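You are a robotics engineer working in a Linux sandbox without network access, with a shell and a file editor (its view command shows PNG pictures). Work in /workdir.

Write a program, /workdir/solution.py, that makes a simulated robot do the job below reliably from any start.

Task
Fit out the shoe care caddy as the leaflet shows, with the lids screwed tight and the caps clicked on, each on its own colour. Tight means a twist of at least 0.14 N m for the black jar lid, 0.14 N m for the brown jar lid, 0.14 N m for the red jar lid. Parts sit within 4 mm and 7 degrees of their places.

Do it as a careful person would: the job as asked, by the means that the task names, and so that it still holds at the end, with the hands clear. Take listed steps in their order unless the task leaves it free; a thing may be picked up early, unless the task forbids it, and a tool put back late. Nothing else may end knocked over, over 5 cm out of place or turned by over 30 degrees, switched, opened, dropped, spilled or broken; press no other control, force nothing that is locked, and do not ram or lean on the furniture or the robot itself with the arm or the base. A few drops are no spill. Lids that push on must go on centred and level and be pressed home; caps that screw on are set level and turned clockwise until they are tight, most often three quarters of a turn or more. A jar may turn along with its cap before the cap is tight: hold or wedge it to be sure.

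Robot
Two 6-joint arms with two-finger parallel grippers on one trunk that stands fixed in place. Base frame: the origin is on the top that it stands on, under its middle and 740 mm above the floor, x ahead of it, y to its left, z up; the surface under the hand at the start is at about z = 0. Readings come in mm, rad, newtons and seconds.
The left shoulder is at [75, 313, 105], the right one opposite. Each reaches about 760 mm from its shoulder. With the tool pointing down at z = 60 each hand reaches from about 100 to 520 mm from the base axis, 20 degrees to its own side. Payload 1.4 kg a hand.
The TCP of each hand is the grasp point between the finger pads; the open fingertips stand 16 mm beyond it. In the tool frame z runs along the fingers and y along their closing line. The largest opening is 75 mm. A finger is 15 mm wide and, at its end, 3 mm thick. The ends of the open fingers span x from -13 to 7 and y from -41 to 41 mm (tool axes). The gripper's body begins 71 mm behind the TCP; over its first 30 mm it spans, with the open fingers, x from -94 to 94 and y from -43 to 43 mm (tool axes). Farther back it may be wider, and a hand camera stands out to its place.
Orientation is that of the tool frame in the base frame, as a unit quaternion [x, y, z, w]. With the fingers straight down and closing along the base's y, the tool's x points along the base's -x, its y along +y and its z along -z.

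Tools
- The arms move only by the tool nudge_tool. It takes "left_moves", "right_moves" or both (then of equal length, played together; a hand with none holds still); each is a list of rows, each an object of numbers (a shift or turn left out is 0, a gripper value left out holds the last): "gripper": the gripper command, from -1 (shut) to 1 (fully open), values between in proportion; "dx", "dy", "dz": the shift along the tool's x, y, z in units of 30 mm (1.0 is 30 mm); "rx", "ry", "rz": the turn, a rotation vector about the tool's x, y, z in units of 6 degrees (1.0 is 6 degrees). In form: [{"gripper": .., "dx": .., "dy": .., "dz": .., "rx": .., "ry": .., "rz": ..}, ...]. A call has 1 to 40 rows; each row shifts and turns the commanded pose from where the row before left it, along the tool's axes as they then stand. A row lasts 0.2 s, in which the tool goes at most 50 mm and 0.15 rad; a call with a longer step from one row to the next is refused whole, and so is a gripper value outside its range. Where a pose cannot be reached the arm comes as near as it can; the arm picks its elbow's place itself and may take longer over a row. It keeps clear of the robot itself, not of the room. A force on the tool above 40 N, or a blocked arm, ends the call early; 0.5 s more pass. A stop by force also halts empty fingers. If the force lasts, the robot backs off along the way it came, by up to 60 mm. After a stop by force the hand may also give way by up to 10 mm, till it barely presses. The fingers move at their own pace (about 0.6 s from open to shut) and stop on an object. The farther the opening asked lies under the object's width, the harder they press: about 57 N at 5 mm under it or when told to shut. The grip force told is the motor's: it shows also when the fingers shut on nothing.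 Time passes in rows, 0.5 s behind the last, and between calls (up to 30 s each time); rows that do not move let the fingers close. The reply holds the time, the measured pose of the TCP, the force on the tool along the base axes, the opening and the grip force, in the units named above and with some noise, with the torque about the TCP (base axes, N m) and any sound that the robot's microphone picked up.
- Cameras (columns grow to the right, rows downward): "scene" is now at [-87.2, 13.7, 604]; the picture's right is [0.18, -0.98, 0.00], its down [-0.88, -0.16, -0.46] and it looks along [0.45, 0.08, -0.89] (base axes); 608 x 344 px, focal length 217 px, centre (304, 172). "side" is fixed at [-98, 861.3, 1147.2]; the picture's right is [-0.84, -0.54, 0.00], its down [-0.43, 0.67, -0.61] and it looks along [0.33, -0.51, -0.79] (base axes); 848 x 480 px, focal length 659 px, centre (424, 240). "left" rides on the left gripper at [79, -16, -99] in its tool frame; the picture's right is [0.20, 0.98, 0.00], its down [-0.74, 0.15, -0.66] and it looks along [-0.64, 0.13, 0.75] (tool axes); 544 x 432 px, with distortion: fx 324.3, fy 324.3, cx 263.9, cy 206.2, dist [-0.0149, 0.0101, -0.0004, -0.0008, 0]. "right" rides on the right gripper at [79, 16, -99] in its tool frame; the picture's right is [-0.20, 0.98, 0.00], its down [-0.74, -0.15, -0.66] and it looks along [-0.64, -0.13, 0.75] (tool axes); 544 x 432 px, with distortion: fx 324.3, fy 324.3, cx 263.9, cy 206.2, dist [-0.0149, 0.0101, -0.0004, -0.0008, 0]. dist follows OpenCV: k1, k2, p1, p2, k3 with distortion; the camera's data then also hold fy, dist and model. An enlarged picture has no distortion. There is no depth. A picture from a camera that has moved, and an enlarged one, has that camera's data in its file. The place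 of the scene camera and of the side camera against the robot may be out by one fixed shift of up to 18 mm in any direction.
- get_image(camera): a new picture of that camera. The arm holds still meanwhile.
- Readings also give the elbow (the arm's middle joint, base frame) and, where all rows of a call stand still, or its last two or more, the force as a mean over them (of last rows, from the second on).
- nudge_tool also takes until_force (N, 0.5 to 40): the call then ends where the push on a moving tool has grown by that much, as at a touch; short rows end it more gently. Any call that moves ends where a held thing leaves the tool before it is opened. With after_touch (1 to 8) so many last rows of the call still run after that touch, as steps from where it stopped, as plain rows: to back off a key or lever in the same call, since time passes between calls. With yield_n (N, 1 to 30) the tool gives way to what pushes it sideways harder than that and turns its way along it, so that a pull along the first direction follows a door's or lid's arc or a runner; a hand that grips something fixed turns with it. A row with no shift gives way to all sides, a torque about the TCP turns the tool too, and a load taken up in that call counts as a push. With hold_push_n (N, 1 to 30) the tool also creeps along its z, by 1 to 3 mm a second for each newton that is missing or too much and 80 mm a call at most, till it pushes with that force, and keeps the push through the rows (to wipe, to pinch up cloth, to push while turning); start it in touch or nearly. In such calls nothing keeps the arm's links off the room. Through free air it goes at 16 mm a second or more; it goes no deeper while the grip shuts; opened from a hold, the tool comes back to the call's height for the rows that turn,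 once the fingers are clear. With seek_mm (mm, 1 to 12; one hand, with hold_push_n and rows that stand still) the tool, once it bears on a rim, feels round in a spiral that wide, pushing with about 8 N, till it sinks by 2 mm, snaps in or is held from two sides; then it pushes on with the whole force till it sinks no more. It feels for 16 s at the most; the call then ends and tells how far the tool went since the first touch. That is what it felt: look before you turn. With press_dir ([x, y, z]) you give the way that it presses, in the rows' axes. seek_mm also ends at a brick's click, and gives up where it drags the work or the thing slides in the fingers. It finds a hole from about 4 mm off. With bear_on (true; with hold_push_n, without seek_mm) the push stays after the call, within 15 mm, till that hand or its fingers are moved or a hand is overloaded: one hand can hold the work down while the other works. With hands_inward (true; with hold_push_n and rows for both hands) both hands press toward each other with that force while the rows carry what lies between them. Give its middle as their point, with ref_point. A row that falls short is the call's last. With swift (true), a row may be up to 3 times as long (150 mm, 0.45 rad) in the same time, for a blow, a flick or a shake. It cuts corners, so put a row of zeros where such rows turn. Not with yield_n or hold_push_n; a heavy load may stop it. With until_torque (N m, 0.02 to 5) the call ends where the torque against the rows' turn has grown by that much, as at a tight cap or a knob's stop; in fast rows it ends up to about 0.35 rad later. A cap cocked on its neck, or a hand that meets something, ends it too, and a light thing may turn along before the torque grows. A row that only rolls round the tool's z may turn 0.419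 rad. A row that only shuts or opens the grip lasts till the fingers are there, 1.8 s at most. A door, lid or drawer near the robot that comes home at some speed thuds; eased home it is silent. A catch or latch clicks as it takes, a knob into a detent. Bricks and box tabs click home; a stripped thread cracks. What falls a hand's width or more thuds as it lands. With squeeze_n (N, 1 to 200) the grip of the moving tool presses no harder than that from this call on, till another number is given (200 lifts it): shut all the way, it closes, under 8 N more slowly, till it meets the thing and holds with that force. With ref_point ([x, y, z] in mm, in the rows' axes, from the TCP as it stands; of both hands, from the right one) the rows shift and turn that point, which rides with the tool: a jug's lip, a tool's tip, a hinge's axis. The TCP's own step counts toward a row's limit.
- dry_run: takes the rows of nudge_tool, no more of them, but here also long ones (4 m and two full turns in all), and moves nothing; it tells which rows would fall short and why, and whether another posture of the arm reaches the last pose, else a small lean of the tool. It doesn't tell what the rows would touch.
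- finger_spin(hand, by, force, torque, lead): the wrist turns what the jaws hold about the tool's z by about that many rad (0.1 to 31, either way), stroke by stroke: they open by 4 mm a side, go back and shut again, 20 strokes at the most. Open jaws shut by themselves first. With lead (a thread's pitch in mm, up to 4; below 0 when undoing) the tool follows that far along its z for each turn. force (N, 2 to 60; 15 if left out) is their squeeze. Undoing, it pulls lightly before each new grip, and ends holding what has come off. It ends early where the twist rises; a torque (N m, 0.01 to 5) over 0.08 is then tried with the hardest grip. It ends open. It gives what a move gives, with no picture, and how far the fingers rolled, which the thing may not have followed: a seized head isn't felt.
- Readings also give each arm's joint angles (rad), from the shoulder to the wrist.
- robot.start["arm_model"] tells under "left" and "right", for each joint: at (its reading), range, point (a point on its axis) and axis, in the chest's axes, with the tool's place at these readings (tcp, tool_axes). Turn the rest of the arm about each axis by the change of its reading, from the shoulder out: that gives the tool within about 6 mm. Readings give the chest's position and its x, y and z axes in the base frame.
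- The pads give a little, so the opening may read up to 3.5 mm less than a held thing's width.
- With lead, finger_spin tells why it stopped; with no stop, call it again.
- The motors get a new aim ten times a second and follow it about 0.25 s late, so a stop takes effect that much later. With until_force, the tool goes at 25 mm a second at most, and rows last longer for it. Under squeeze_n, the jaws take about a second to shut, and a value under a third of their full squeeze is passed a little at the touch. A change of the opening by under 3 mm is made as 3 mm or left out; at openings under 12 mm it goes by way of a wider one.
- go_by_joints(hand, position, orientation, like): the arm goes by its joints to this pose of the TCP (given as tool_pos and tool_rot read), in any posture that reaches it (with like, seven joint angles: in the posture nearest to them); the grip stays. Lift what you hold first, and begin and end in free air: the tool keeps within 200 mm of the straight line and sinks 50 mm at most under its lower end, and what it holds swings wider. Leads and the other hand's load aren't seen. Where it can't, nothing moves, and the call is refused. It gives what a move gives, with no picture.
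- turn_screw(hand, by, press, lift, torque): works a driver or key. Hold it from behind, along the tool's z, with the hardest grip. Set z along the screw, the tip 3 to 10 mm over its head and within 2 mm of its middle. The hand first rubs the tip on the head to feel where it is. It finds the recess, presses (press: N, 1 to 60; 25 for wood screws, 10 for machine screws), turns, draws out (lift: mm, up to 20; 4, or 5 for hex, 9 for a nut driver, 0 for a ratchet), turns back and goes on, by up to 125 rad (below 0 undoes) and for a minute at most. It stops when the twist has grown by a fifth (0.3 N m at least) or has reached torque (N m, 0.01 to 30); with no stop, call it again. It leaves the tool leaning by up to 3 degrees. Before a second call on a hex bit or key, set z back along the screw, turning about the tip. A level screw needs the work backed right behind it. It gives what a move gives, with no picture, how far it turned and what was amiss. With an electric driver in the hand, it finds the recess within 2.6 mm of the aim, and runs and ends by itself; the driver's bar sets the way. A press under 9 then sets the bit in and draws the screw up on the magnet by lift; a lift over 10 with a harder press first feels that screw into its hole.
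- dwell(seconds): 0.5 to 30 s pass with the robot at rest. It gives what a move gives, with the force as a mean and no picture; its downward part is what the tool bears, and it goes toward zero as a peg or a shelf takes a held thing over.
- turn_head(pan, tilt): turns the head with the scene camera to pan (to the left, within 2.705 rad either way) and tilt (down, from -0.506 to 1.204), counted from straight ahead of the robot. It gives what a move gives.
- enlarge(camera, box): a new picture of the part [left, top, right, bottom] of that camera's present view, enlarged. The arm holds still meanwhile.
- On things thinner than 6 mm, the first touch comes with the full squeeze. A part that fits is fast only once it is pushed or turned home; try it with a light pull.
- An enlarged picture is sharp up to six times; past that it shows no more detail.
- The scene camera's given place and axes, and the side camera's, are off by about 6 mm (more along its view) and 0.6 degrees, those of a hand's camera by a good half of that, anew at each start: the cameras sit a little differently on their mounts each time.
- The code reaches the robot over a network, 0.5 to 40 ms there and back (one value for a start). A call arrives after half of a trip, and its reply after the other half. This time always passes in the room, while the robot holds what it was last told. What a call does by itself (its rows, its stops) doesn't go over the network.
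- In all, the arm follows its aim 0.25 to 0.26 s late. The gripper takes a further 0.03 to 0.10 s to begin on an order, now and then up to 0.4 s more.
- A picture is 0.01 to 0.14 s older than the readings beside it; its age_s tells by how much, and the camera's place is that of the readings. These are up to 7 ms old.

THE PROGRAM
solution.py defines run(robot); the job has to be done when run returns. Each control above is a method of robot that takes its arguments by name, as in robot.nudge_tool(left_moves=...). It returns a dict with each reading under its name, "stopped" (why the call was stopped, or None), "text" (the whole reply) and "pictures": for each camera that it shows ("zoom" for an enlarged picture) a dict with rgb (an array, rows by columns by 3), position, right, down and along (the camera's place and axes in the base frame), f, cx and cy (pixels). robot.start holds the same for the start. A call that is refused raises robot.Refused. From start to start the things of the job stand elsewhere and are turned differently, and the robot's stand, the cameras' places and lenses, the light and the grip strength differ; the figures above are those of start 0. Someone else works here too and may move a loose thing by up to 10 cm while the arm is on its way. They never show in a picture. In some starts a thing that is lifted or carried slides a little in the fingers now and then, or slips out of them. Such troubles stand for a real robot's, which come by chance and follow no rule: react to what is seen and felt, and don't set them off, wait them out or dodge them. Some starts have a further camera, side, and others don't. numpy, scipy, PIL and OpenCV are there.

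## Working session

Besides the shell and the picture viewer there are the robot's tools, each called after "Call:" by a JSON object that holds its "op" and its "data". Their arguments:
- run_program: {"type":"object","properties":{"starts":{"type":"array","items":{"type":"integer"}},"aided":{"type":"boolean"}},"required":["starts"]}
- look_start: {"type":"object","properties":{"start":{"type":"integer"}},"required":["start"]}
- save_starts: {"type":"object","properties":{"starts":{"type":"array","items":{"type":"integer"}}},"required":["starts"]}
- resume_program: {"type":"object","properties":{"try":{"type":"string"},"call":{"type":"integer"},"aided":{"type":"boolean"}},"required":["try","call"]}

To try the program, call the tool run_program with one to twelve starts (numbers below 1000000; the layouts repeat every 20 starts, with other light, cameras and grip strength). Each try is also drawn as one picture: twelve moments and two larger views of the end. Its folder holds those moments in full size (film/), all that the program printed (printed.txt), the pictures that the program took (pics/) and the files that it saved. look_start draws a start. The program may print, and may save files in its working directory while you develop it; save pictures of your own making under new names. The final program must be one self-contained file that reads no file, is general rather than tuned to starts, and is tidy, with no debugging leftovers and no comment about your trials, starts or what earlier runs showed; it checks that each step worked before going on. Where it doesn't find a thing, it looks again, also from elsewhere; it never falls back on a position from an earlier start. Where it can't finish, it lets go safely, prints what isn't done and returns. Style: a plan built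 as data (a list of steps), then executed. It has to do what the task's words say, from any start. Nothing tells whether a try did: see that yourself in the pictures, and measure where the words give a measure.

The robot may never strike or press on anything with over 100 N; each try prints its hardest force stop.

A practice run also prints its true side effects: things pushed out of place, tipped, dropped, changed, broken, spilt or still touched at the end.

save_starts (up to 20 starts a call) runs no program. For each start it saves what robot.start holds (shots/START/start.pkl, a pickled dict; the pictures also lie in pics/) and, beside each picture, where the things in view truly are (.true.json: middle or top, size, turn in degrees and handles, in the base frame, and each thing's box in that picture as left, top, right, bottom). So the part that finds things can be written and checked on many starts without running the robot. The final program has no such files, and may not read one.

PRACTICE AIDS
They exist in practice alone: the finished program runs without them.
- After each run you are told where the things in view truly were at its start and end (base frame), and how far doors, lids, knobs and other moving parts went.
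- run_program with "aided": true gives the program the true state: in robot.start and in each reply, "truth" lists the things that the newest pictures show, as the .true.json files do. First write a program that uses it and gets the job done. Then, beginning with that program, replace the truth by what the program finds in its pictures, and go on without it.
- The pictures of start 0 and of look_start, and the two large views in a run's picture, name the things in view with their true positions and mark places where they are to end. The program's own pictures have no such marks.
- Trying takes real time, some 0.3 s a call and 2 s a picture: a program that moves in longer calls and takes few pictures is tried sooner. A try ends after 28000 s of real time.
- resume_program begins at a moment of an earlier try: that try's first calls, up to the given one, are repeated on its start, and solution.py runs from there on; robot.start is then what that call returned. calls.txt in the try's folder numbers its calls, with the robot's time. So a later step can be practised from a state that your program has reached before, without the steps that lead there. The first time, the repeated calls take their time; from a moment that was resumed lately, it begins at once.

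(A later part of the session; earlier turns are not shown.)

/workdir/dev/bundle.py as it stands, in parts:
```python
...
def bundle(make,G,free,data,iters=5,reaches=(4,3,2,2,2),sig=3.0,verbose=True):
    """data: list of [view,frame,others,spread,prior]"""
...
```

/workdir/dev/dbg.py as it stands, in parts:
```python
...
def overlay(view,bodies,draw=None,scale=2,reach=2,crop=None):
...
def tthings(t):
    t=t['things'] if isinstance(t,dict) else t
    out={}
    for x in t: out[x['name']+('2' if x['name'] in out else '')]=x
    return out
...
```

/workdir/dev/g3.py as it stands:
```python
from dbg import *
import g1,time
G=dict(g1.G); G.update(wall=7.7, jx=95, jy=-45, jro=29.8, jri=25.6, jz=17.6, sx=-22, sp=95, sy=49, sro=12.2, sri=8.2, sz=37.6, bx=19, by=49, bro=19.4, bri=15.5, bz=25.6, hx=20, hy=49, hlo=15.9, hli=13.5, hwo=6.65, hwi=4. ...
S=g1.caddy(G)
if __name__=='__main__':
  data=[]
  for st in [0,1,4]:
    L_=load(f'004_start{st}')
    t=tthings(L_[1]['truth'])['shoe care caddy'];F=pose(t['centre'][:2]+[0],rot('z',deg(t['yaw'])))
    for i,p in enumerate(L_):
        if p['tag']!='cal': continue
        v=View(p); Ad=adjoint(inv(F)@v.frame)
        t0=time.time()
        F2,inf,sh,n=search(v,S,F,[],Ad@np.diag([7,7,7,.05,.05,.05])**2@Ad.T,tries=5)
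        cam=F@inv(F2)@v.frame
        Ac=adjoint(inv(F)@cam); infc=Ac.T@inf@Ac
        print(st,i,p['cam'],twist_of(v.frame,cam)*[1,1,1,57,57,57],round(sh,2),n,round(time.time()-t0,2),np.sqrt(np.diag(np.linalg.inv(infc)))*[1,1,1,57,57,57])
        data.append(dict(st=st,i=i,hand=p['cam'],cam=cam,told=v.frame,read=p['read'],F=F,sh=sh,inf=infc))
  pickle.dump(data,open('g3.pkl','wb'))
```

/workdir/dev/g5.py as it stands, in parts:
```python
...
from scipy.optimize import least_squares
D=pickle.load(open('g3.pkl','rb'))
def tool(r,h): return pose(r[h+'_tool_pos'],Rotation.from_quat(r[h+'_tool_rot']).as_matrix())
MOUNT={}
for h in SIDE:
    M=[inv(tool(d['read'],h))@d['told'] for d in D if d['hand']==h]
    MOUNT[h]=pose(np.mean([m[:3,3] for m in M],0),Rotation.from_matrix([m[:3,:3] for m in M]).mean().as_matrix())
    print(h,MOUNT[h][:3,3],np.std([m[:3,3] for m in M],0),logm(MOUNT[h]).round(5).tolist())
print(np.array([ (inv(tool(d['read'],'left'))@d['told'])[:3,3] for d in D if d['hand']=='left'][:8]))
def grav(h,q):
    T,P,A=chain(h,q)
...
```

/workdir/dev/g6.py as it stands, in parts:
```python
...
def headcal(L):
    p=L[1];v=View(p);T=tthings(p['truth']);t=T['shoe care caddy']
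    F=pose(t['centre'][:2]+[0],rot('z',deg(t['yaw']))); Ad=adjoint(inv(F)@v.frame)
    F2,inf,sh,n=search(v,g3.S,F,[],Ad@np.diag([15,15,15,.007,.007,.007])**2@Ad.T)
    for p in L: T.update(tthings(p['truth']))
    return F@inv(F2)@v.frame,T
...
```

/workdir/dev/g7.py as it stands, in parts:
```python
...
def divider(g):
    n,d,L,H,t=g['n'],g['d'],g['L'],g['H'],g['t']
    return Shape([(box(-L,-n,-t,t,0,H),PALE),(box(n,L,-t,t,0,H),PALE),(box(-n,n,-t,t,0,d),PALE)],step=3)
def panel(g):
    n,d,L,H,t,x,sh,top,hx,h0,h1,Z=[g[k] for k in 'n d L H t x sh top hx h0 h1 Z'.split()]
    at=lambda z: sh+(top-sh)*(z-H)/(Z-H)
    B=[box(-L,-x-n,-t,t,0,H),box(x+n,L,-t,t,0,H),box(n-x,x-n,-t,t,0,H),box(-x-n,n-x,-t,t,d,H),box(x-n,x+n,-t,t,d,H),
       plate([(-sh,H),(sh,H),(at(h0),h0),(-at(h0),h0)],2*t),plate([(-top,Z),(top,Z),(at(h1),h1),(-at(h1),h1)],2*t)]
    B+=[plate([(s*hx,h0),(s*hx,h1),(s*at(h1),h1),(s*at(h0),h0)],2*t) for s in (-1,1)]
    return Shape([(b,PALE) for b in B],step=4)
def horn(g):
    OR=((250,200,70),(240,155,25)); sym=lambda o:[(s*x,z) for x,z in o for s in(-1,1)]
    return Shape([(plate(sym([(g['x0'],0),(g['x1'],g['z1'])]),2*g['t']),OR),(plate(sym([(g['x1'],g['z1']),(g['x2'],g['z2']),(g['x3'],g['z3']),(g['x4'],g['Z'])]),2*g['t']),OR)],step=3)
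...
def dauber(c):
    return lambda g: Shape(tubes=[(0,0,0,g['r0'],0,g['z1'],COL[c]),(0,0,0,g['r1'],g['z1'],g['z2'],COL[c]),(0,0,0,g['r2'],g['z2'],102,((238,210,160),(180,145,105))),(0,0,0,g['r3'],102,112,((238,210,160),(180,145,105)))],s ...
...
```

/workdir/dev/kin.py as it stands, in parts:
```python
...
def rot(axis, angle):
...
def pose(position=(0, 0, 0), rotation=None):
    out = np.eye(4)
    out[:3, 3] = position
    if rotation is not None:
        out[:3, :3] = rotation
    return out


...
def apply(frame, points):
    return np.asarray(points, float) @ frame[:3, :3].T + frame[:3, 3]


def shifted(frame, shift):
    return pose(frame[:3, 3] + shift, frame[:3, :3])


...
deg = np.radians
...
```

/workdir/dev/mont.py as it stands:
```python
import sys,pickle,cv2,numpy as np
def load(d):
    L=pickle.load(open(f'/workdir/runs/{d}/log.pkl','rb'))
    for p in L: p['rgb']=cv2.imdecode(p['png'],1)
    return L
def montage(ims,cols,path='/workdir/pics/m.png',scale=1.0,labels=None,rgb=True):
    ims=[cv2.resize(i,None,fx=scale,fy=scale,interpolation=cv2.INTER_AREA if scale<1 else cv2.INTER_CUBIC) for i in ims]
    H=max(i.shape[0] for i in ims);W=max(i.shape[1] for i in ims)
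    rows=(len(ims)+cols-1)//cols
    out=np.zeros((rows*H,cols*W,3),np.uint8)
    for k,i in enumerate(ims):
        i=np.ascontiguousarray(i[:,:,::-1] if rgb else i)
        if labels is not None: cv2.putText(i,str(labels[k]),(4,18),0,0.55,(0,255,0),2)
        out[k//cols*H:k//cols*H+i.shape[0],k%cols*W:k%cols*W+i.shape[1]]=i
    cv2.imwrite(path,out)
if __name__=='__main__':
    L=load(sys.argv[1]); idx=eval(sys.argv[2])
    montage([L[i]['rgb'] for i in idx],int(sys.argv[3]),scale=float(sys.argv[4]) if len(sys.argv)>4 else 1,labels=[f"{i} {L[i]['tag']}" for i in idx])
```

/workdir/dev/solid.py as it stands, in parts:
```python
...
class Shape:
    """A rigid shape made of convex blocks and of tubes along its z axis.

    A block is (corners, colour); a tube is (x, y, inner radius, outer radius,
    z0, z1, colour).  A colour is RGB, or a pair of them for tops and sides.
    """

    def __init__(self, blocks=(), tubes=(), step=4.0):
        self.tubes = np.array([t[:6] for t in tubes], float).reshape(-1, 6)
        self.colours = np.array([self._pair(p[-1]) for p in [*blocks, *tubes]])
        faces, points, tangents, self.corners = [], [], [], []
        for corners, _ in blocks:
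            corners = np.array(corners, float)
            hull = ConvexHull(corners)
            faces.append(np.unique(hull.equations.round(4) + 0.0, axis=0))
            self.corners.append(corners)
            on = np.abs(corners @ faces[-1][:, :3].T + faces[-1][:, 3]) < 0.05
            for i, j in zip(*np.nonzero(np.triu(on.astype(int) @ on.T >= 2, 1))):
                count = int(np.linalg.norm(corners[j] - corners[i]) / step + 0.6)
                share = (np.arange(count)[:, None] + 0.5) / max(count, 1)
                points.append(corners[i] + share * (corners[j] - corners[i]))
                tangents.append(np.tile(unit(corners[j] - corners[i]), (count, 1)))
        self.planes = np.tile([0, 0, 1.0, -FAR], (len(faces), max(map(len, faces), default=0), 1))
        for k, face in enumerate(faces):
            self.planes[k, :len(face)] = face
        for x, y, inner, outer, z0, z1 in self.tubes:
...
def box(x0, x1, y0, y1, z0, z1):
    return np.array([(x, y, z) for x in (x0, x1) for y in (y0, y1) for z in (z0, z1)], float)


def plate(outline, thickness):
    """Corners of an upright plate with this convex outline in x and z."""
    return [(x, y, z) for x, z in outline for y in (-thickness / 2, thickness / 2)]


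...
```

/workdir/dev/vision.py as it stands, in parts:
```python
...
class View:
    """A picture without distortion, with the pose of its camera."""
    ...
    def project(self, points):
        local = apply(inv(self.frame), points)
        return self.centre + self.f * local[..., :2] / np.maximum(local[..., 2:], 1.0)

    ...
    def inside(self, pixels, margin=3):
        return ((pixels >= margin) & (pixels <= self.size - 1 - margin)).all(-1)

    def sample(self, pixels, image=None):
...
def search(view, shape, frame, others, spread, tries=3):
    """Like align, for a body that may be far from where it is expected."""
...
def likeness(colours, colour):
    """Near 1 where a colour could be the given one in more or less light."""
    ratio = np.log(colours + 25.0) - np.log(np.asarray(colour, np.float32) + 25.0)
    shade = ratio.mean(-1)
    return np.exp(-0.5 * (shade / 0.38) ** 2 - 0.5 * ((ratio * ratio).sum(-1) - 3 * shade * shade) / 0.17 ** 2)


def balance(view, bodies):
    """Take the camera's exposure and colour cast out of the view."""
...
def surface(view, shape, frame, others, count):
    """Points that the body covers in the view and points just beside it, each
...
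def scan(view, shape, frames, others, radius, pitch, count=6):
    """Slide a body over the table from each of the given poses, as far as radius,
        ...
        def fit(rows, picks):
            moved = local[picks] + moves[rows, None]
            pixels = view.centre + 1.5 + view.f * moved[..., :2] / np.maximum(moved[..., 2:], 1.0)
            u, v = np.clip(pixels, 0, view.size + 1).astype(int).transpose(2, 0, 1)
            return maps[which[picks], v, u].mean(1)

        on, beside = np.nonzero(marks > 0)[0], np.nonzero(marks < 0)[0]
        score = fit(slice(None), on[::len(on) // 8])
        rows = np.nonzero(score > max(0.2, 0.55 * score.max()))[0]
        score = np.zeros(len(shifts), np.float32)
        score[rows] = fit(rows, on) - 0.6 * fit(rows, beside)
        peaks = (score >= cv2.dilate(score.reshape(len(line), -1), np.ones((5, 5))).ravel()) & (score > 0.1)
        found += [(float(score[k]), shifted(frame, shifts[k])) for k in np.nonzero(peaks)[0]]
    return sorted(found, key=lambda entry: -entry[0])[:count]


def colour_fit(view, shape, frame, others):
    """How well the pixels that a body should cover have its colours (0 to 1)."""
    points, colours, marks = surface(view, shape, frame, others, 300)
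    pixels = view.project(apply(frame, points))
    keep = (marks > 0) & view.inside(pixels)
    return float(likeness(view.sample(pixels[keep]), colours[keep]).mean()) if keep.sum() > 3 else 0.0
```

View /workdir/pics/m.png

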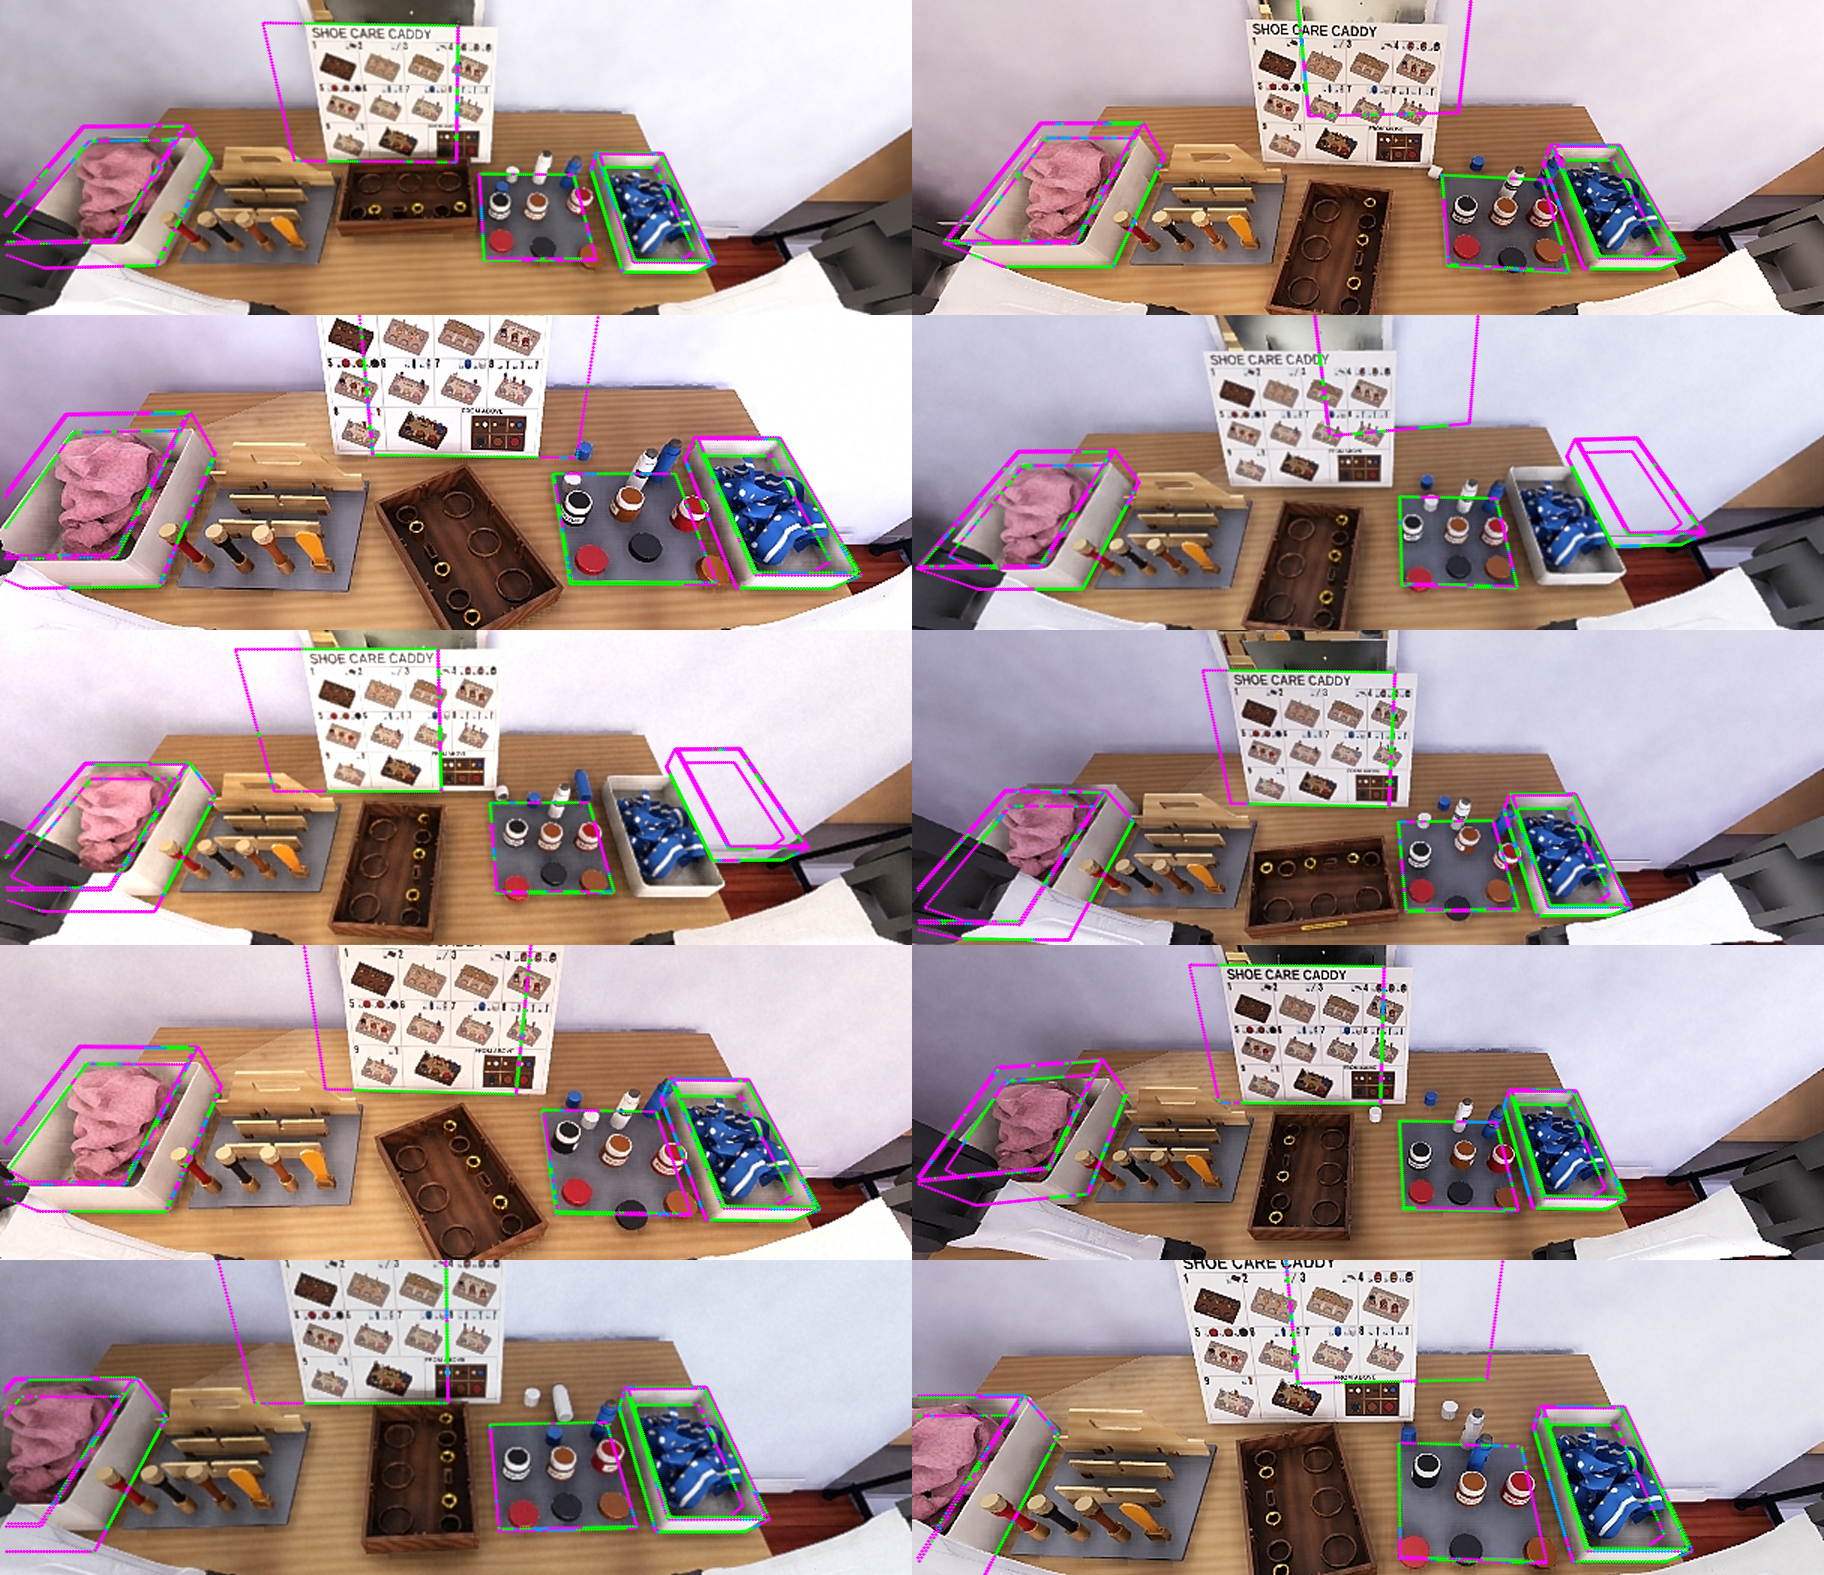

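```bash
cd /workdir/dev; python - <<'E'
s=open('solid.py').read()
s=s.replace("""    z0, z1, colour).  A colour is RGB, or a pair of them for tops and sides.
    \"\"\"

    def __init__(self, blocks=(), tubes=(), step=4.0):
""","""    z0, z1, colour).  A colour is RGB, or a pair of them for tops and sides.
    Vague blocks take up room, but have no edges to look for.
    \"\"\"

    def __init__(self, blocks=(), tubes=(), step=4.0, vague=()):
        sharp, blocks = len(blocks), [*blocks, *vague]
""")
s=s.replace("""            on = np.abs(corners @ faces[-1][:, :3].T + faces[-1][:, 3]) < 0.05
""","""            on = (np.abs(corners @ faces[-1][:, :3].T + faces[-1][:, 3]) < 0.05) & (len(faces) <= sharp)
""")
s=s.replace("faces, points, tangents, self.corners = [], [], [], []","faces, points, tangents, self.corners = [], [np.zeros((0, 3))], [np.zeros((0, 3))], []")
open('solid.py','w').write(s)
s=open('vision.py').read()
s=s.replace("""            return maps[which[picks], v, u].mean(1)

        on, beside = np.nonzero(marks > 0)[0], np.nonzero(marks < 0)[0]
        score = fit(slice(None), on[::len(on) // 8])
        rows = np.nonzero(score > max(0.2, 0.55 * score.max()))[0]
        score = np.zeros(len(shifts), np.float32)
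        score[rows] = fit(rows, on) - 0.6 * fit(rows, beside)
""","""            return maps[which[picks], v, u].mean(1)

        on, beside = np.nonzero(marks > 0)[0], np.nonzero(marks < 0)[0]
        score = fit(slice(None), on[::len(on) // 8])
        rows = np.nonzero(score > max(0.15, 0.4 * score.max()))[0]
        score = np.zeros(len(shifts), np.float32)
        groups = [on[which[on] == colour] for colour in np.unique(which[on])]
        score[rows] = np.exp(sum(len(group) / len(on) * np.log(fit(rows, group) + 0.02) for group in groups))
        score[rows] *= 1 - 0.9 * fit(rows, beside)
""").replace("& (score > 0.1)","& (score > 0.08)")
open('vision.py','w').write(s)
E
cat > h5.py <<'E'
from bundle import *
import g6,g3,g7,os,time,h4
MAT=((112,110,124),(85,83,95));HOLD=((225,170,105),(175,115,55));BL=((150,92,48),(105,60,28))
def rack(g):
    B=[(box(-g['a'],g['a'],g['y0'],g['y1'],0,8),MAT)]
    B+=[(box(s*g['bx0'],s*g['bx1'],y+t*g['bi'],y+t*g['bo'],8,g['bz']),BL) for s in(-1,1) for t in(-1,1) for y in(0,-55,-110)]
    x,y=100,-177
    for s in(-1,1): B+=[(box(x-g['lo'],x+g['lo'],y+s*g['wi'],y+s*g['wo'],8,g['hz']),HOLD),(box(x+s*g['li'],x+s*g['lo'],y-g['wi'],y+g['wi'],8,g['hz']),HOLD)]
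    return Shape(B,[(x,y,g['ri'],g['ro'],8,g['dz'],HOLD) for x in(35,-35,-105)],step=3)
def cap(c): return lambda g: Shape(tubes=[(0,0,0,g['r'],0,g['h'],c)],step=2)
GR=dict(a=146,y0=-216,y1=22,bx0=66,bx1=82,bi=3.5,bo=8.5,bz=18,lo=16,li=13.5,wo=7,wi=4,hz=36,ri=9.5,ro=12.3,dz=36)
parts=lambda R:[(g7.panel(dict(n=3.6,d=21.5,L=141,H=42,t=3,x=47.5,sh=111,top=62,hx=43,h0=70,h1=96,Z=116)),R@pose([0,0,8]))]+[(g7.divider(dict(n=3.7,d=21,L=86,H=42,t=3)),R@pose([0,y,8])) for y in(-55,-110)]+[(g7.dauber(c)(dict(r0=7.65,z1=82,r1=12,z2=94,r2=12,r3=13.3)),R@pose([x,-177,8])) for c,x in(('brown',35),('black',-35),('red',-105))]+[(g7.horn(dict(x0=11,x1=11,z1=40,x2=17.7,z2=92,x3=15,z3=105,x4=7,Z=112,t=2)),R@pose([100,-177,8]))]
D=[];DC={'w':[],'b':[]};DB=[];ims=[]
CC=dict(w=((235,230,232),(205,200,205)),b=((45,100,195),(25,70,150)))
LB=dict(a=160,b=108,h=100,t=5,c=4,k=95)
def lbin(g):
    a,b,h,t,c=g['a'],g['b'],g['h'],g['t'],g['c'];WH=h4.WH
    B=[([(x*(a-k*c),s*(b-k*c-w),z) for x in(-1,1) for k,z in((1,0),(0,h)) for w in(0,t)],WH) for s in(-1,1)]
    B+=[([(s*(a-k*c-w),y*(b-k*c-t),z) for y in(-1,1) for k,z in((1,0),(0,h)) for w in(0,t)],WH) for s in(-1,1)]
    return Shape(B,step=5,vague=[(box(-a+35,a-35,-b+20,b-20,0,g['k']),((185,115,135),)*2)])
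for st in [0,1,2,3,4,5,7,8,9,10]:
    L=load(f'005_start{st}'); cam,T=g6.headcal(L); t=T['handle panel']
    R=pose(t['centre'][:2]+[0],rot('z',deg(t['yaw']))); sp=np.diag([3,3,1,.004,.004,.01])**2
    for i in (3,12,13):
        v=View(L[i],cam); balance(v,[(rack(GR),R)]+parts(R)); F,_,sh,n=search(v,rack(GR),R,parts(R),sp); D.append([v,F,parts(F),sp,R])
    head=View(L[0],cam); balance(head,[]); S=lbin(LB)
    r=scan(head,S,[pose([340,700,0],rot('z',deg(y))) for y in (-6,0,6)],[(rack(GR),R)]+parts(R),200,8,1)
    F1,_,sh,n=search(head,S,r[0][1],[],np.diag([8,8,.5,.001,.001,.04])**2); DB.append([head,F1,parts(R),np.diag([6,6,.5,.001,.001,.02])**2,F1])
    v=View(L[2],cam); balance(v,[]); o=[]
    for c in CC:
        S=cap(CC[c])(dict(r=14,h=24)); t0=time.time()
        r=scan(v,S,[pose([420,-200,4])],[],200,3,5); best=None
        for sc,F0 in r:
            sp=np.diag([3,3,4,.01,.01,.01])**2
            F,_,sh,n=search(v,S,F0,[],sp,1); cf=colour_fit(v,S,F,[])
            if best is None or sh*cf>best[0]: best=(sh*cf,sh,cf,sc,F)
        o.append((np.array(best[:4]),best[4][:3,3],round(time.time()-t0,1)))
        if best[1]>0.5:
            for p in L[5:11]:
                w=View(p,cam)
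                if w.inside(w.project(best[4][:3,3]),40): DC[c].append([w,search(w,S,best[4],[],sp)[0],[],sp,best[4]])
    print(st,F1[:2,3],o)
G=bundle(rack,GR,list(GR),D,verbose=False,iters=6,reaches=(5,4,3,2))
LB=bundle(lbin,LB,'a b h t c'.split(),DB,verbose=False,iters=8,reaches=(6,6,5,4,3,2))
for c in CC: bundle(cap(CC[c]),dict(r=14,h=24),['r','h'],DC[c],verbose=False)
montage([overlay(d[0],[(rack(G),d[1])]+d[2],scale=1.5) for d in D[3:6]]+[overlay(DB[1][0],[(lbin(LB),DB[1][1])],scale=4,crop=[0,50,220,180])],2)
E
python h5.py
```

```text
0 [336.66 717.25] [(array([0.63, 0.74, 0.85, 0.6 ]), array([ 474.37, -140.16,    4.19]), 0.2), (array([0.19, 0.36, 0.52, 0.54]), array([ 505.13, -299.03,    6.08]), 0.1)]
1 [384.39 618.12] [(array([0.47, 0.64, 0.74, 0.53]), array([ 440.45, -356.36,    7.83]), 0.1), (array([0.36, 1.  , 0.36, 0.35]), array([ 488.22, -277.19,    4.94]), 0.0)]
2 [381.85 617.26] [(array([0.41, 0.58, 0.71, 0.53]), array([ 484.45, -358.95,    5.6 ]), 0.1), (array([0.44, 0.97, 0.45, 0.49]), array([ 518.45, -243.55,    3.43]), 0.1)]
3 [378.24 712.48] [(array([0.62, 0.71, 0.88, 0.55]), array([ 431.38, -151.5 ,    3.81]), 0.1), (array([0.34, 0.98, 0.34, 0.33]), array([ 498.42, -147.77,    6.06]), 0.1)]
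4 [349.13 720.02] [(array([0.46, 0.62, 0.76, 0.52]), array([ 483.45, -251.69,    3.84]), 0.1), (array([0.45, 1.  , 0.45, 0.48]), array([ 466.74, -177.86,    3.54]), 0.1)]
5 [287.21 702.06] [(array([0.52, 0.65, 0.81, 0.5 ]), array([ 408.31, -134.97,    4.61]), 0.1), (array([0.59, 1.  , 0.59, 0.6 ]), array([ 466.95, -192.6 ,    3.57]), 0.1)]
7 [379.94 619.03] [(array([0.61, 0.73, 0.84, 0.56]), array([ 435.26, -276.04,    2.32]), 0.2), (array([0.38, 1.  , 0.38, 0.4 ]), array([ 488.36, -249.86,    4.77]), 0.1)]
8 [340.9 723.2] [(array([0.83, 0.97, 0.85, 0.66]), array([470.02, -16.08,   3.49]), 0.1), (array([0.64, 0.98, 0.65, 0.66]), array([ 526.73, -159.13,    3.45]), 0.1)]
9 [339.01 721.56] [(array([0.7 , 0.83, 0.84, 0.64]), array([ 527.89, -165.19,    3.73]), 0.1), (array([0.28, 0.67, 0.43, 0.38]), array([ 421.23, -198.44,    1.31]), 0.1)]
10 [249.78 701.45] [(array([0.86, 0.95, 0.9 , 0.75]), array([ 493.28, -180.56,    2.15]), 0.2), (array([0.51, 0.77, 0.66, 0.65]), array([425.13, -92.14,   3.26]), 0.2)]
a=144.90, y0=-215.14, y1=24.56, bx0=64.36, bx1=79.99, bi=3.55, bo=8.15, bz=21.61, lo=15.59, li=13.60, wo=6.63, wi=4.06, hz=36.25, ri=9.91, ro=12.23, dz=38.29
a=168.71(±0.4), b=119.33(±0.3), h=89.17(±0.6), t=8.27, c=9.14(±0.5)
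r=15.07, h=24.12
r=14.70, h=24.10
```

View /workdir/pics/m.png

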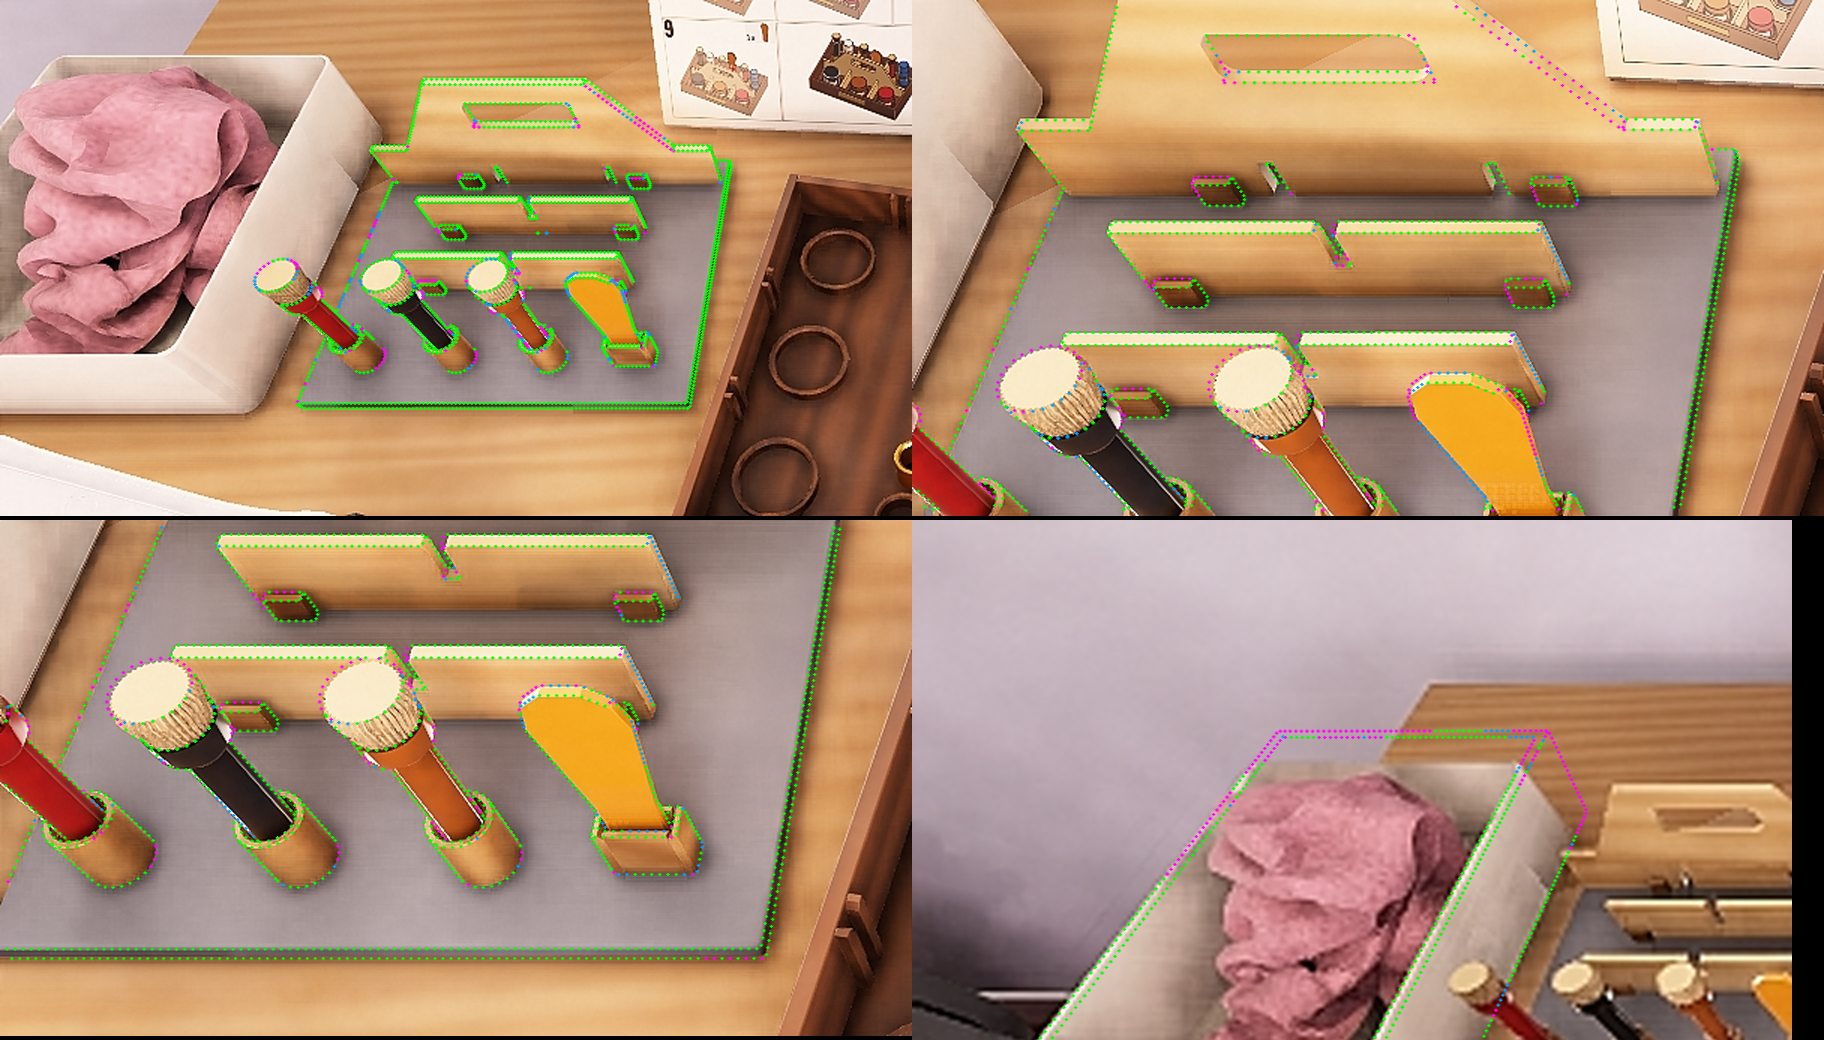

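```bash
cd /workdir/dev; cat > models.py <<'E'
from vision import *
from dataclasses import dataclass
from functools import lru_cache

# ------------------------------------------------------------------ models
# Sizes in mm.  Each thing's frame is at the middle of its underside.

PAINT = {"red": ((205, 52, 62), (150, 25, 32)), "brown": ((170, 95, 55), (125, 60, 28)),
         "black": ((55, 52, 60), (30, 28, 32)), "white": ((235, 230, 232), (205, 200, 205)),
         "blue": ((45, 100, 195), (25, 70, 150))}
WALNUT, WALNUT_FLOOR = ((140, 88, 64), (95, 58, 42)), ((92, 56, 42), (92, 56, 42))
BEECH, BRISTLE = ((245, 222, 170), (205, 160, 105)), ((238, 210, 160), (180, 145, 105))
BRASS, AMBER = ((235, 200, 85), (110, 62, 18)), ((250, 200, 70), (240, 155, 25))
FELT, SPONGE = ((112, 110, 124), (85, 83, 95)), ((100, 95, 95), (75, 70, 70))
HOLDER, CHOCK = ((225, 170, 105), (175, 115, 55)), ((150, 92, 48), (105, 60, 28))
TUB, PAPER = ((232, 226, 222), (205, 198, 195)), ((228, 220, 222), (228, 220, 222))
DARK = ((50, 46, 46), (50, 46, 46))
BOTH = (-1, 1)
FLOOR, RIM, MAT_TOP = 6.0, 50.0, 8.0


def socket(x, y, z0, z1, colour):
    """The four walls of a slot for the shoe horn."""
    return ([(box(x - 15.9, x + 15.9, y + s * 4.3, y + s * 6.65, z0, z1), colour) for s in BOTH]
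            + [(box(x + s * 13.5, x + s * 15.9, y - 4.3, y + 4.3, z0, z1), colour) for s in BOTH])


def caddy_shape():
    x, y = 142.3, 87.3
    blocks = [(box(-x, x, -y, y, 0, FLOOR), WALNUT_FLOOR), *socket(20, 49, FLOOR, 36.3, WALNUT)]
    for s in BOTH:
        blocks += [(box(-150, 150, s * y, s * 95, 0, RIM), WALNUT), (box(s * x, s * 150, -y, y, 0, RIM), WALNUT)]
        for t in BOTH:
            blocks.append((box(s * x, s * (x - 5), t * 3.5, t * 8, FLOOR, 48.7), WALNUT))
            blocks += [(box(u * 47.5 + t * 3.5, u * 47.5 + t * 7.8, s * y, s * (y - 5), FLOOR, 48.7), WALNUT)
                       for u in BOTH]
    tubes = [(x, -45, 25.6, 29.8, FLOOR, 17.6, WALNUT) for x in (-95, 0, 95)]
    tubes += [(x, 49, 8.2, 12.2, FLOOR, 37.6, BRASS) for x in (-117, -22, 73)]
    tubes += [(x, 49, 15.5, 19.4, FLOOR, 25.6, WALNUT) for x in (-76, 114)]
    return Shape(blocks, tubes, step=3)


def rack_shape():
    blocks = [(box(-145, 145, -215, 24.5, 0, MAT_TOP), FELT), *socket(100, -177, MAT_TOP, 36.3, HOLDER)]
    blocks += [(box(s * 64.4, s * 80, y + t * 3.5, y + t * 8.1, MAT_TOP, 21.6), CHOCK)
               for s in BOTH for t in BOTH for y in (0, -55, -110)]
    return Shape(blocks, [(x, -177, 9.9, 12.2, MAT_TOP, 38.2, HOLDER) for x in (35, -35, -105)])


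def tub_shape(a, b, height, cloth_height, cloth):
    levels = ((7, 0), (0, height))
    walls = [[(t * (a - c), s * (b - c - w), z) for t in BOTH for c, z in levels for w in (0, 6)] for s in BOTH]
    walls += [[(s * (a - c - w), t * (b - c - 6), z) for t in BOTH for c, z in levels for w in (0, 6)] for s in BOTH]
    heap = box(35 - a, a - 35, 20 - b, b - 20, 0, cloth_height)
    return Shape([(wall, TUB) for wall in walls], step=5,
                 vague=[(heap, (cloth, cloth)), (box(7 - a, a - 7, 7 - b, b - 7, 0, 4), (TUB[1], TUB[1]))])


def leaflet_shape(height):
    corners = [(0.553 * z + d, y, z) for z in (0, height) for y in (-212, 212) for d in (0, 4)]
    return Shape([(corners, PAPER)], step=6)


def divider_shape():
    blocks = [box(-86, -3.7, -3, 3, 0, 42), box(3.7, 86, -3, 3, 0, 42), box(-3.7, 3.7, -3, 3, 0, 21)]
    return Shape([(block, BEECH) for block in blocks], step=3)


def mirrored(outline):
    return [(s * x, z) for x, z in outline for s in BOTH]


def panel_shape():
    blocks = [box(-43.9, 43.9, -3, 3, 0, 42), plate(mirrored([(111, 42), (92.5, 70)]), 6),
              plate(mirrored([(75.2, 96), (62, 116)]), 6)]
    for s in BOTH:
        blocks += [box(s * 51.1, s * 141, -3, 3, 0, 42), box(s * 43.9, s * 51.1, -3, 3, 21.5, 42),
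                   plate([(s * 43, 70), (s * 43, 96), (s * 75.2, 96), (s * 92.5, 70)], 6)]
    return Shape([(block, BEECH) for block in blocks])


def horn_shape():
    outlines = [(11, 0), (11, 40)], [(11, 40), (17.7, 92), (15, 105), (7, 112)]
    return Shape([(plate(mirrored(outline), 4), AMBER) for outline in outlines], step=2.5)


def turned(*sections):
    return Shape(tubes=[(0, 0, *section) for section in sections], step=2.5)


def dauber_shape(paint):
    return turned((0, 7.65, 0, 82, paint), (0, 12, 82, 94, paint), (0, 12.2, 94, 103, BRISTLE),
                  (0, 13.1, 103, 112, BRISTLE))


def jar_shape(paint):
    return turned((0, 25, 0, 33.5, paint), (19.3, 21.9, 33.5, 46, PAINT["white"]), (0, 19.3, 33.5, 46, paint))


def lid_shape(paint):
    return turned((23, 26.2, 0, 12.5, paint), (0, 26.2, 12.5, 14.5, paint))


def bottle_shape(paint):
    return turned((0, 15, 0, 74, paint), (0, 11.6, 74, 85.5, paint), (0, 9.8, 85.5, 93, SPONGE))


def cap_shape(paint):
    return turned((12, 14.9, 0, 22, paint), (0, 14.9, 22, 24, paint))


# A finger's sections from the tip back: z, x from, x to, inner face, outer face.
FINGER = np.array([(15.6, -5.5, 6.0, 0.0, 3.2), (-6.4, -27.7, 5.4, 1.2, 7.0), (-28.4, -46.8, 4.9, 2.5, 16.1),
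                   (-48.4, -70.0, 4.3, 3.6, 25.0), (-62.4, -90.0, 3.9, 4.3, 25.0)])


@lru_cache(maxsize=None)
def gripper_shape(opening):
    blocks = [([(x, s * (opening / 2 + y), z) for z, *span in FINGER[k:k + 2] for x in span[:2] for y in span[2:]], DARK)
              for k in range(len(FINGER) - 1) for s in BOTH]
    body = [(box(-92, 4, -66, 66, -90, -57), DARK), (box(-76, -12, -32, 32, -200, -90), DARK)]
    return Shape(blocks, step=2.5, vague=body)
E
cat > h6.py <<'E'
from dbg import *
from models import *
import g6,collections
def truth_bodies(T):
    out={}
    for n,t in T.items():
        c=n.split()[0]
        S=(caddy_shape() if 'caddy' in n else divider_shape() if 'divider' in n else panel_shape() if 'panel' in n else horn_shape() if 'horn' in n else
           dauber_shape(PAINT[c]) if 'dauber' in n else lid_shape(PAINT[c]) if 'lid' in n else jar_shape(PAINT[c]) if 'jar' in n else bottle_shape(PAINT[c]))
        if t['tilt']<2: out[n]=(S,pose(t['centre'][:2]+[t['foot_top_z'][0]],rot('z',deg(t['yaw']))))
    out['rack']=(rack_shape(),shifted(out['handle panel'][1],[0,0,-8]))
    return out
if __name__=='__main__':
  C=collections.defaultdict(list)
  def collect(v,B,kind):
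    balance(v,list(B.values()))
    for n,(S,F) in B.items():
        oth=[b for k,b in B.items() if k!=n]
        p,c,m=surface(v,S,F,oth,400); px=v.project(apply(F,p)); k=(m>0)&v.inside(px)
        if k.sum()<100: continue
        s=v.sample(px[k]);c=c[k]
        for u in np.unique(c,axis=0):
            j=(c==u).all(1)
            if j.sum()>12: C[tuple(u.astype(int).tolist()),kind].append(np.median(s[j],0))
  for st in [0,1,2,3,4,5,7,8,9,10]:
    L=load(f'005_start{st}'); cam,T=g6.headcal(L); B=truth_bodies(T)
    for i in (1,2,3): collect(View(L[i],cam),B,'head')
  for k in sorted(C): print(k,len(C[k]),np.median(C[k],0).round(),np.std(np.log(np.array(C[k])+25),0),np.mean(likeness(np.array(C[k]),k[0])).round(2))
E
python h6.py
```

```text
((25, 70, 150), 'head') 11 [ 34.  66. 123.] [0.07 0.12 0.14] 0.46
((30, 28, 32), 'head') 44 [47. 42. 42.] [0.45 0.47 0.46] 0.46
((45, 100, 195), 'head') 10 [ 47.  86. 149.] [0.07 0.08 0.13] 0.57
((55, 52, 60), 'head') 34 [48. 45. 48.] [0.1  0.1  0.12] 0.9
((75, 70, 70), 'head') 18 [114. 108. 109.] [0.28 0.23 0.23] 0.46
((85, 83, 95), 'head') 1 [140. 136. 140.] [0. 0. 0.] 0.57
((92, 56, 42), 'head') 29 [75. 45. 32.] [0.11 0.1  0.09] 0.86
((95, 58, 42), 'head') 29 [73. 38. 22.] [0.13 0.12 0.1 ] 0.59
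((100, 95, 95), 'head') 21 [98. 89. 81.] [0.06 0.06 0.05] 0.91
((110, 62, 18), 'head') 3 [54. 24.  3.] [0.09 0.1  0.06] 0.25
((112, 110, 124), 'head') 20 [123. 115. 116.] [0.05 0.04 0.03] 0.83
((125, 60, 28), 'head') 37 [136.  69.  30.] [0.15 0.24 0.4 ] 0.5
((140, 88, 64), 'head') 29 [128.  82.  58.] [0.07 0.08 0.07] 0.95
((150, 25, 32), 'head') 39 [145.  35.  35.] [0.1  0.26 0.25] 0.47
((170, 95, 55), 'head') 23 [166.  89.  40.] [0.04 0.06 0.12] 0.76
((175, 115, 55), 'head') 10 [138.  94.  62.] [0.08 0.04 0.07] 0.45
((180, 145, 105), 'head') 34 [168. 134.  94.] [0.09 0.12 0.12] 0.9
((205, 52, 62), 'head') 29 [198.  48.  55.] [0.05 0.13 0.14] 0.78
((205, 160, 105), 'head') 59 [178. 138.  86.] [0.14 0.17 0.16] 0.84
((205, 200, 205), 'head') 61 [223. 213. 200.] [0.13 0.17 0.17] 0.82
((235, 230, 232), 'head') 58 [220. 207. 200.] [0.15 0.19 0.18] 0.79
((238, 210, 160), 'head') 34 [231. 211. 159.] [0.05 0.04 0.05] 0.95
((240, 155, 25), 'head') 20 [215. 150.  31.] [0.07 0.07 0.07] 0.68
((245, 222, 170), 'head') 55 [212. 191. 140.] [0.07 0.08 0.11] 0.85
((250, 200, 70), 'head') 19 [220. 179.  87.] [0.08 0.04 0.12] 0.53
```

```bash
cd /workdir/dev; python - <<'E'
s=open('models.py').read()
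a=s.index('PAINT = {');b=s.index('DARK =')
s=s[:a]+'''PAINT = {"red": ((198, 48, 55), (140, 30, 32)), "brown": ((166, 89, 42), (130, 64, 27)),
         "black": ((48, 45, 48), (32, 29, 29)), "white": ((228, 218, 212), (212, 202, 192)),
         "blue": ((47, 86, 149), (34, 66, 123))}
WALNUT, WALNUT_FLOOR = ((130, 82, 58), (78, 42, 26)), ((80, 48, 34), (80, 48, 34))
BEECH, BRISTLE = ((232, 210, 158), (182, 141, 88)), ((231, 211, 159), (168, 134, 94))
BRASS, AMBER = ((220, 185, 80), (90, 50, 12)), ((225, 182, 85), (218, 150, 30))
FELT, SPONGE = ((122, 115, 117), (90, 85, 87)), ((98, 89, 81), (80, 73, 68))
HOLDER, CHOCK = ((205, 155, 95), (145, 98, 55)), ((140, 86, 44), (95, 55, 26))
TUB, PAPER = ((228, 218, 205), (205, 194, 182)), ((228, 218, 210), (228, 218, 210))
'''+s[b:]
open('models.py','w').write(s)
s=open('h6.py').read()
s=s.replace("  for k in sorted(C)","""  D=pickle.load(open('g3.pkl','rb'))
  for st in [0,1,4]:
    L=load(f'004_start{st}'); T={}
    for p in L: T.update(tthings(p['truth']))
    B=truth_bodies(T)
    import f3
    for d in D:
        if d['st']==st and d['sh']>0.6: collect(View(L[d['i']],d['cam']),{**B,'g':(gripper_shape(75),d['cam']@inv(f3.MOUNT[d['hand']]))},'hand')
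  for k in sorted(C)""")
open('h6.py','w').write(s)
E
python h6.py
```

```text
Traceback (most recent call last):
  File "/workdir/dev/h6.py", line 35, in <module>
    if d['st']==st and d['sh']>0.6: collect(View(L[d['i']],d['cam']),{**B,'g':(gripper_shape(75),d['cam']@inv(f3.MOUNT[d['hand']]))},'hand')
                                    ~~~~~~~^^^^^^^^^^^^^^^^^^^^^^^^^^^^^^^^^^^^^^^^^^^^^^^^^^^^^^^^^^^^^^^^^^^^^^^^^^^^^^^^^^^^^^^^^^^^^^^^^
  File "/workdir/dev/h6.py", line 19, in collect
    p,c,m=surface(v,S,F,oth,400); px=v.project(apply(F,p)); k=(m>0)&v.inside(px)
          ~~~~~~~^^^^^^^^^^^^^^^
  File "/workdir/dev/vision.py", line 256, in surface
    source = np.ravel_multi_index(nearest, on.shape).ravel()
             ~~~~~~~~~~~~~~~~~~~~^^^^^^^^^^^^^^^^^^^
ValueError: invalid entry in coordinates array
```

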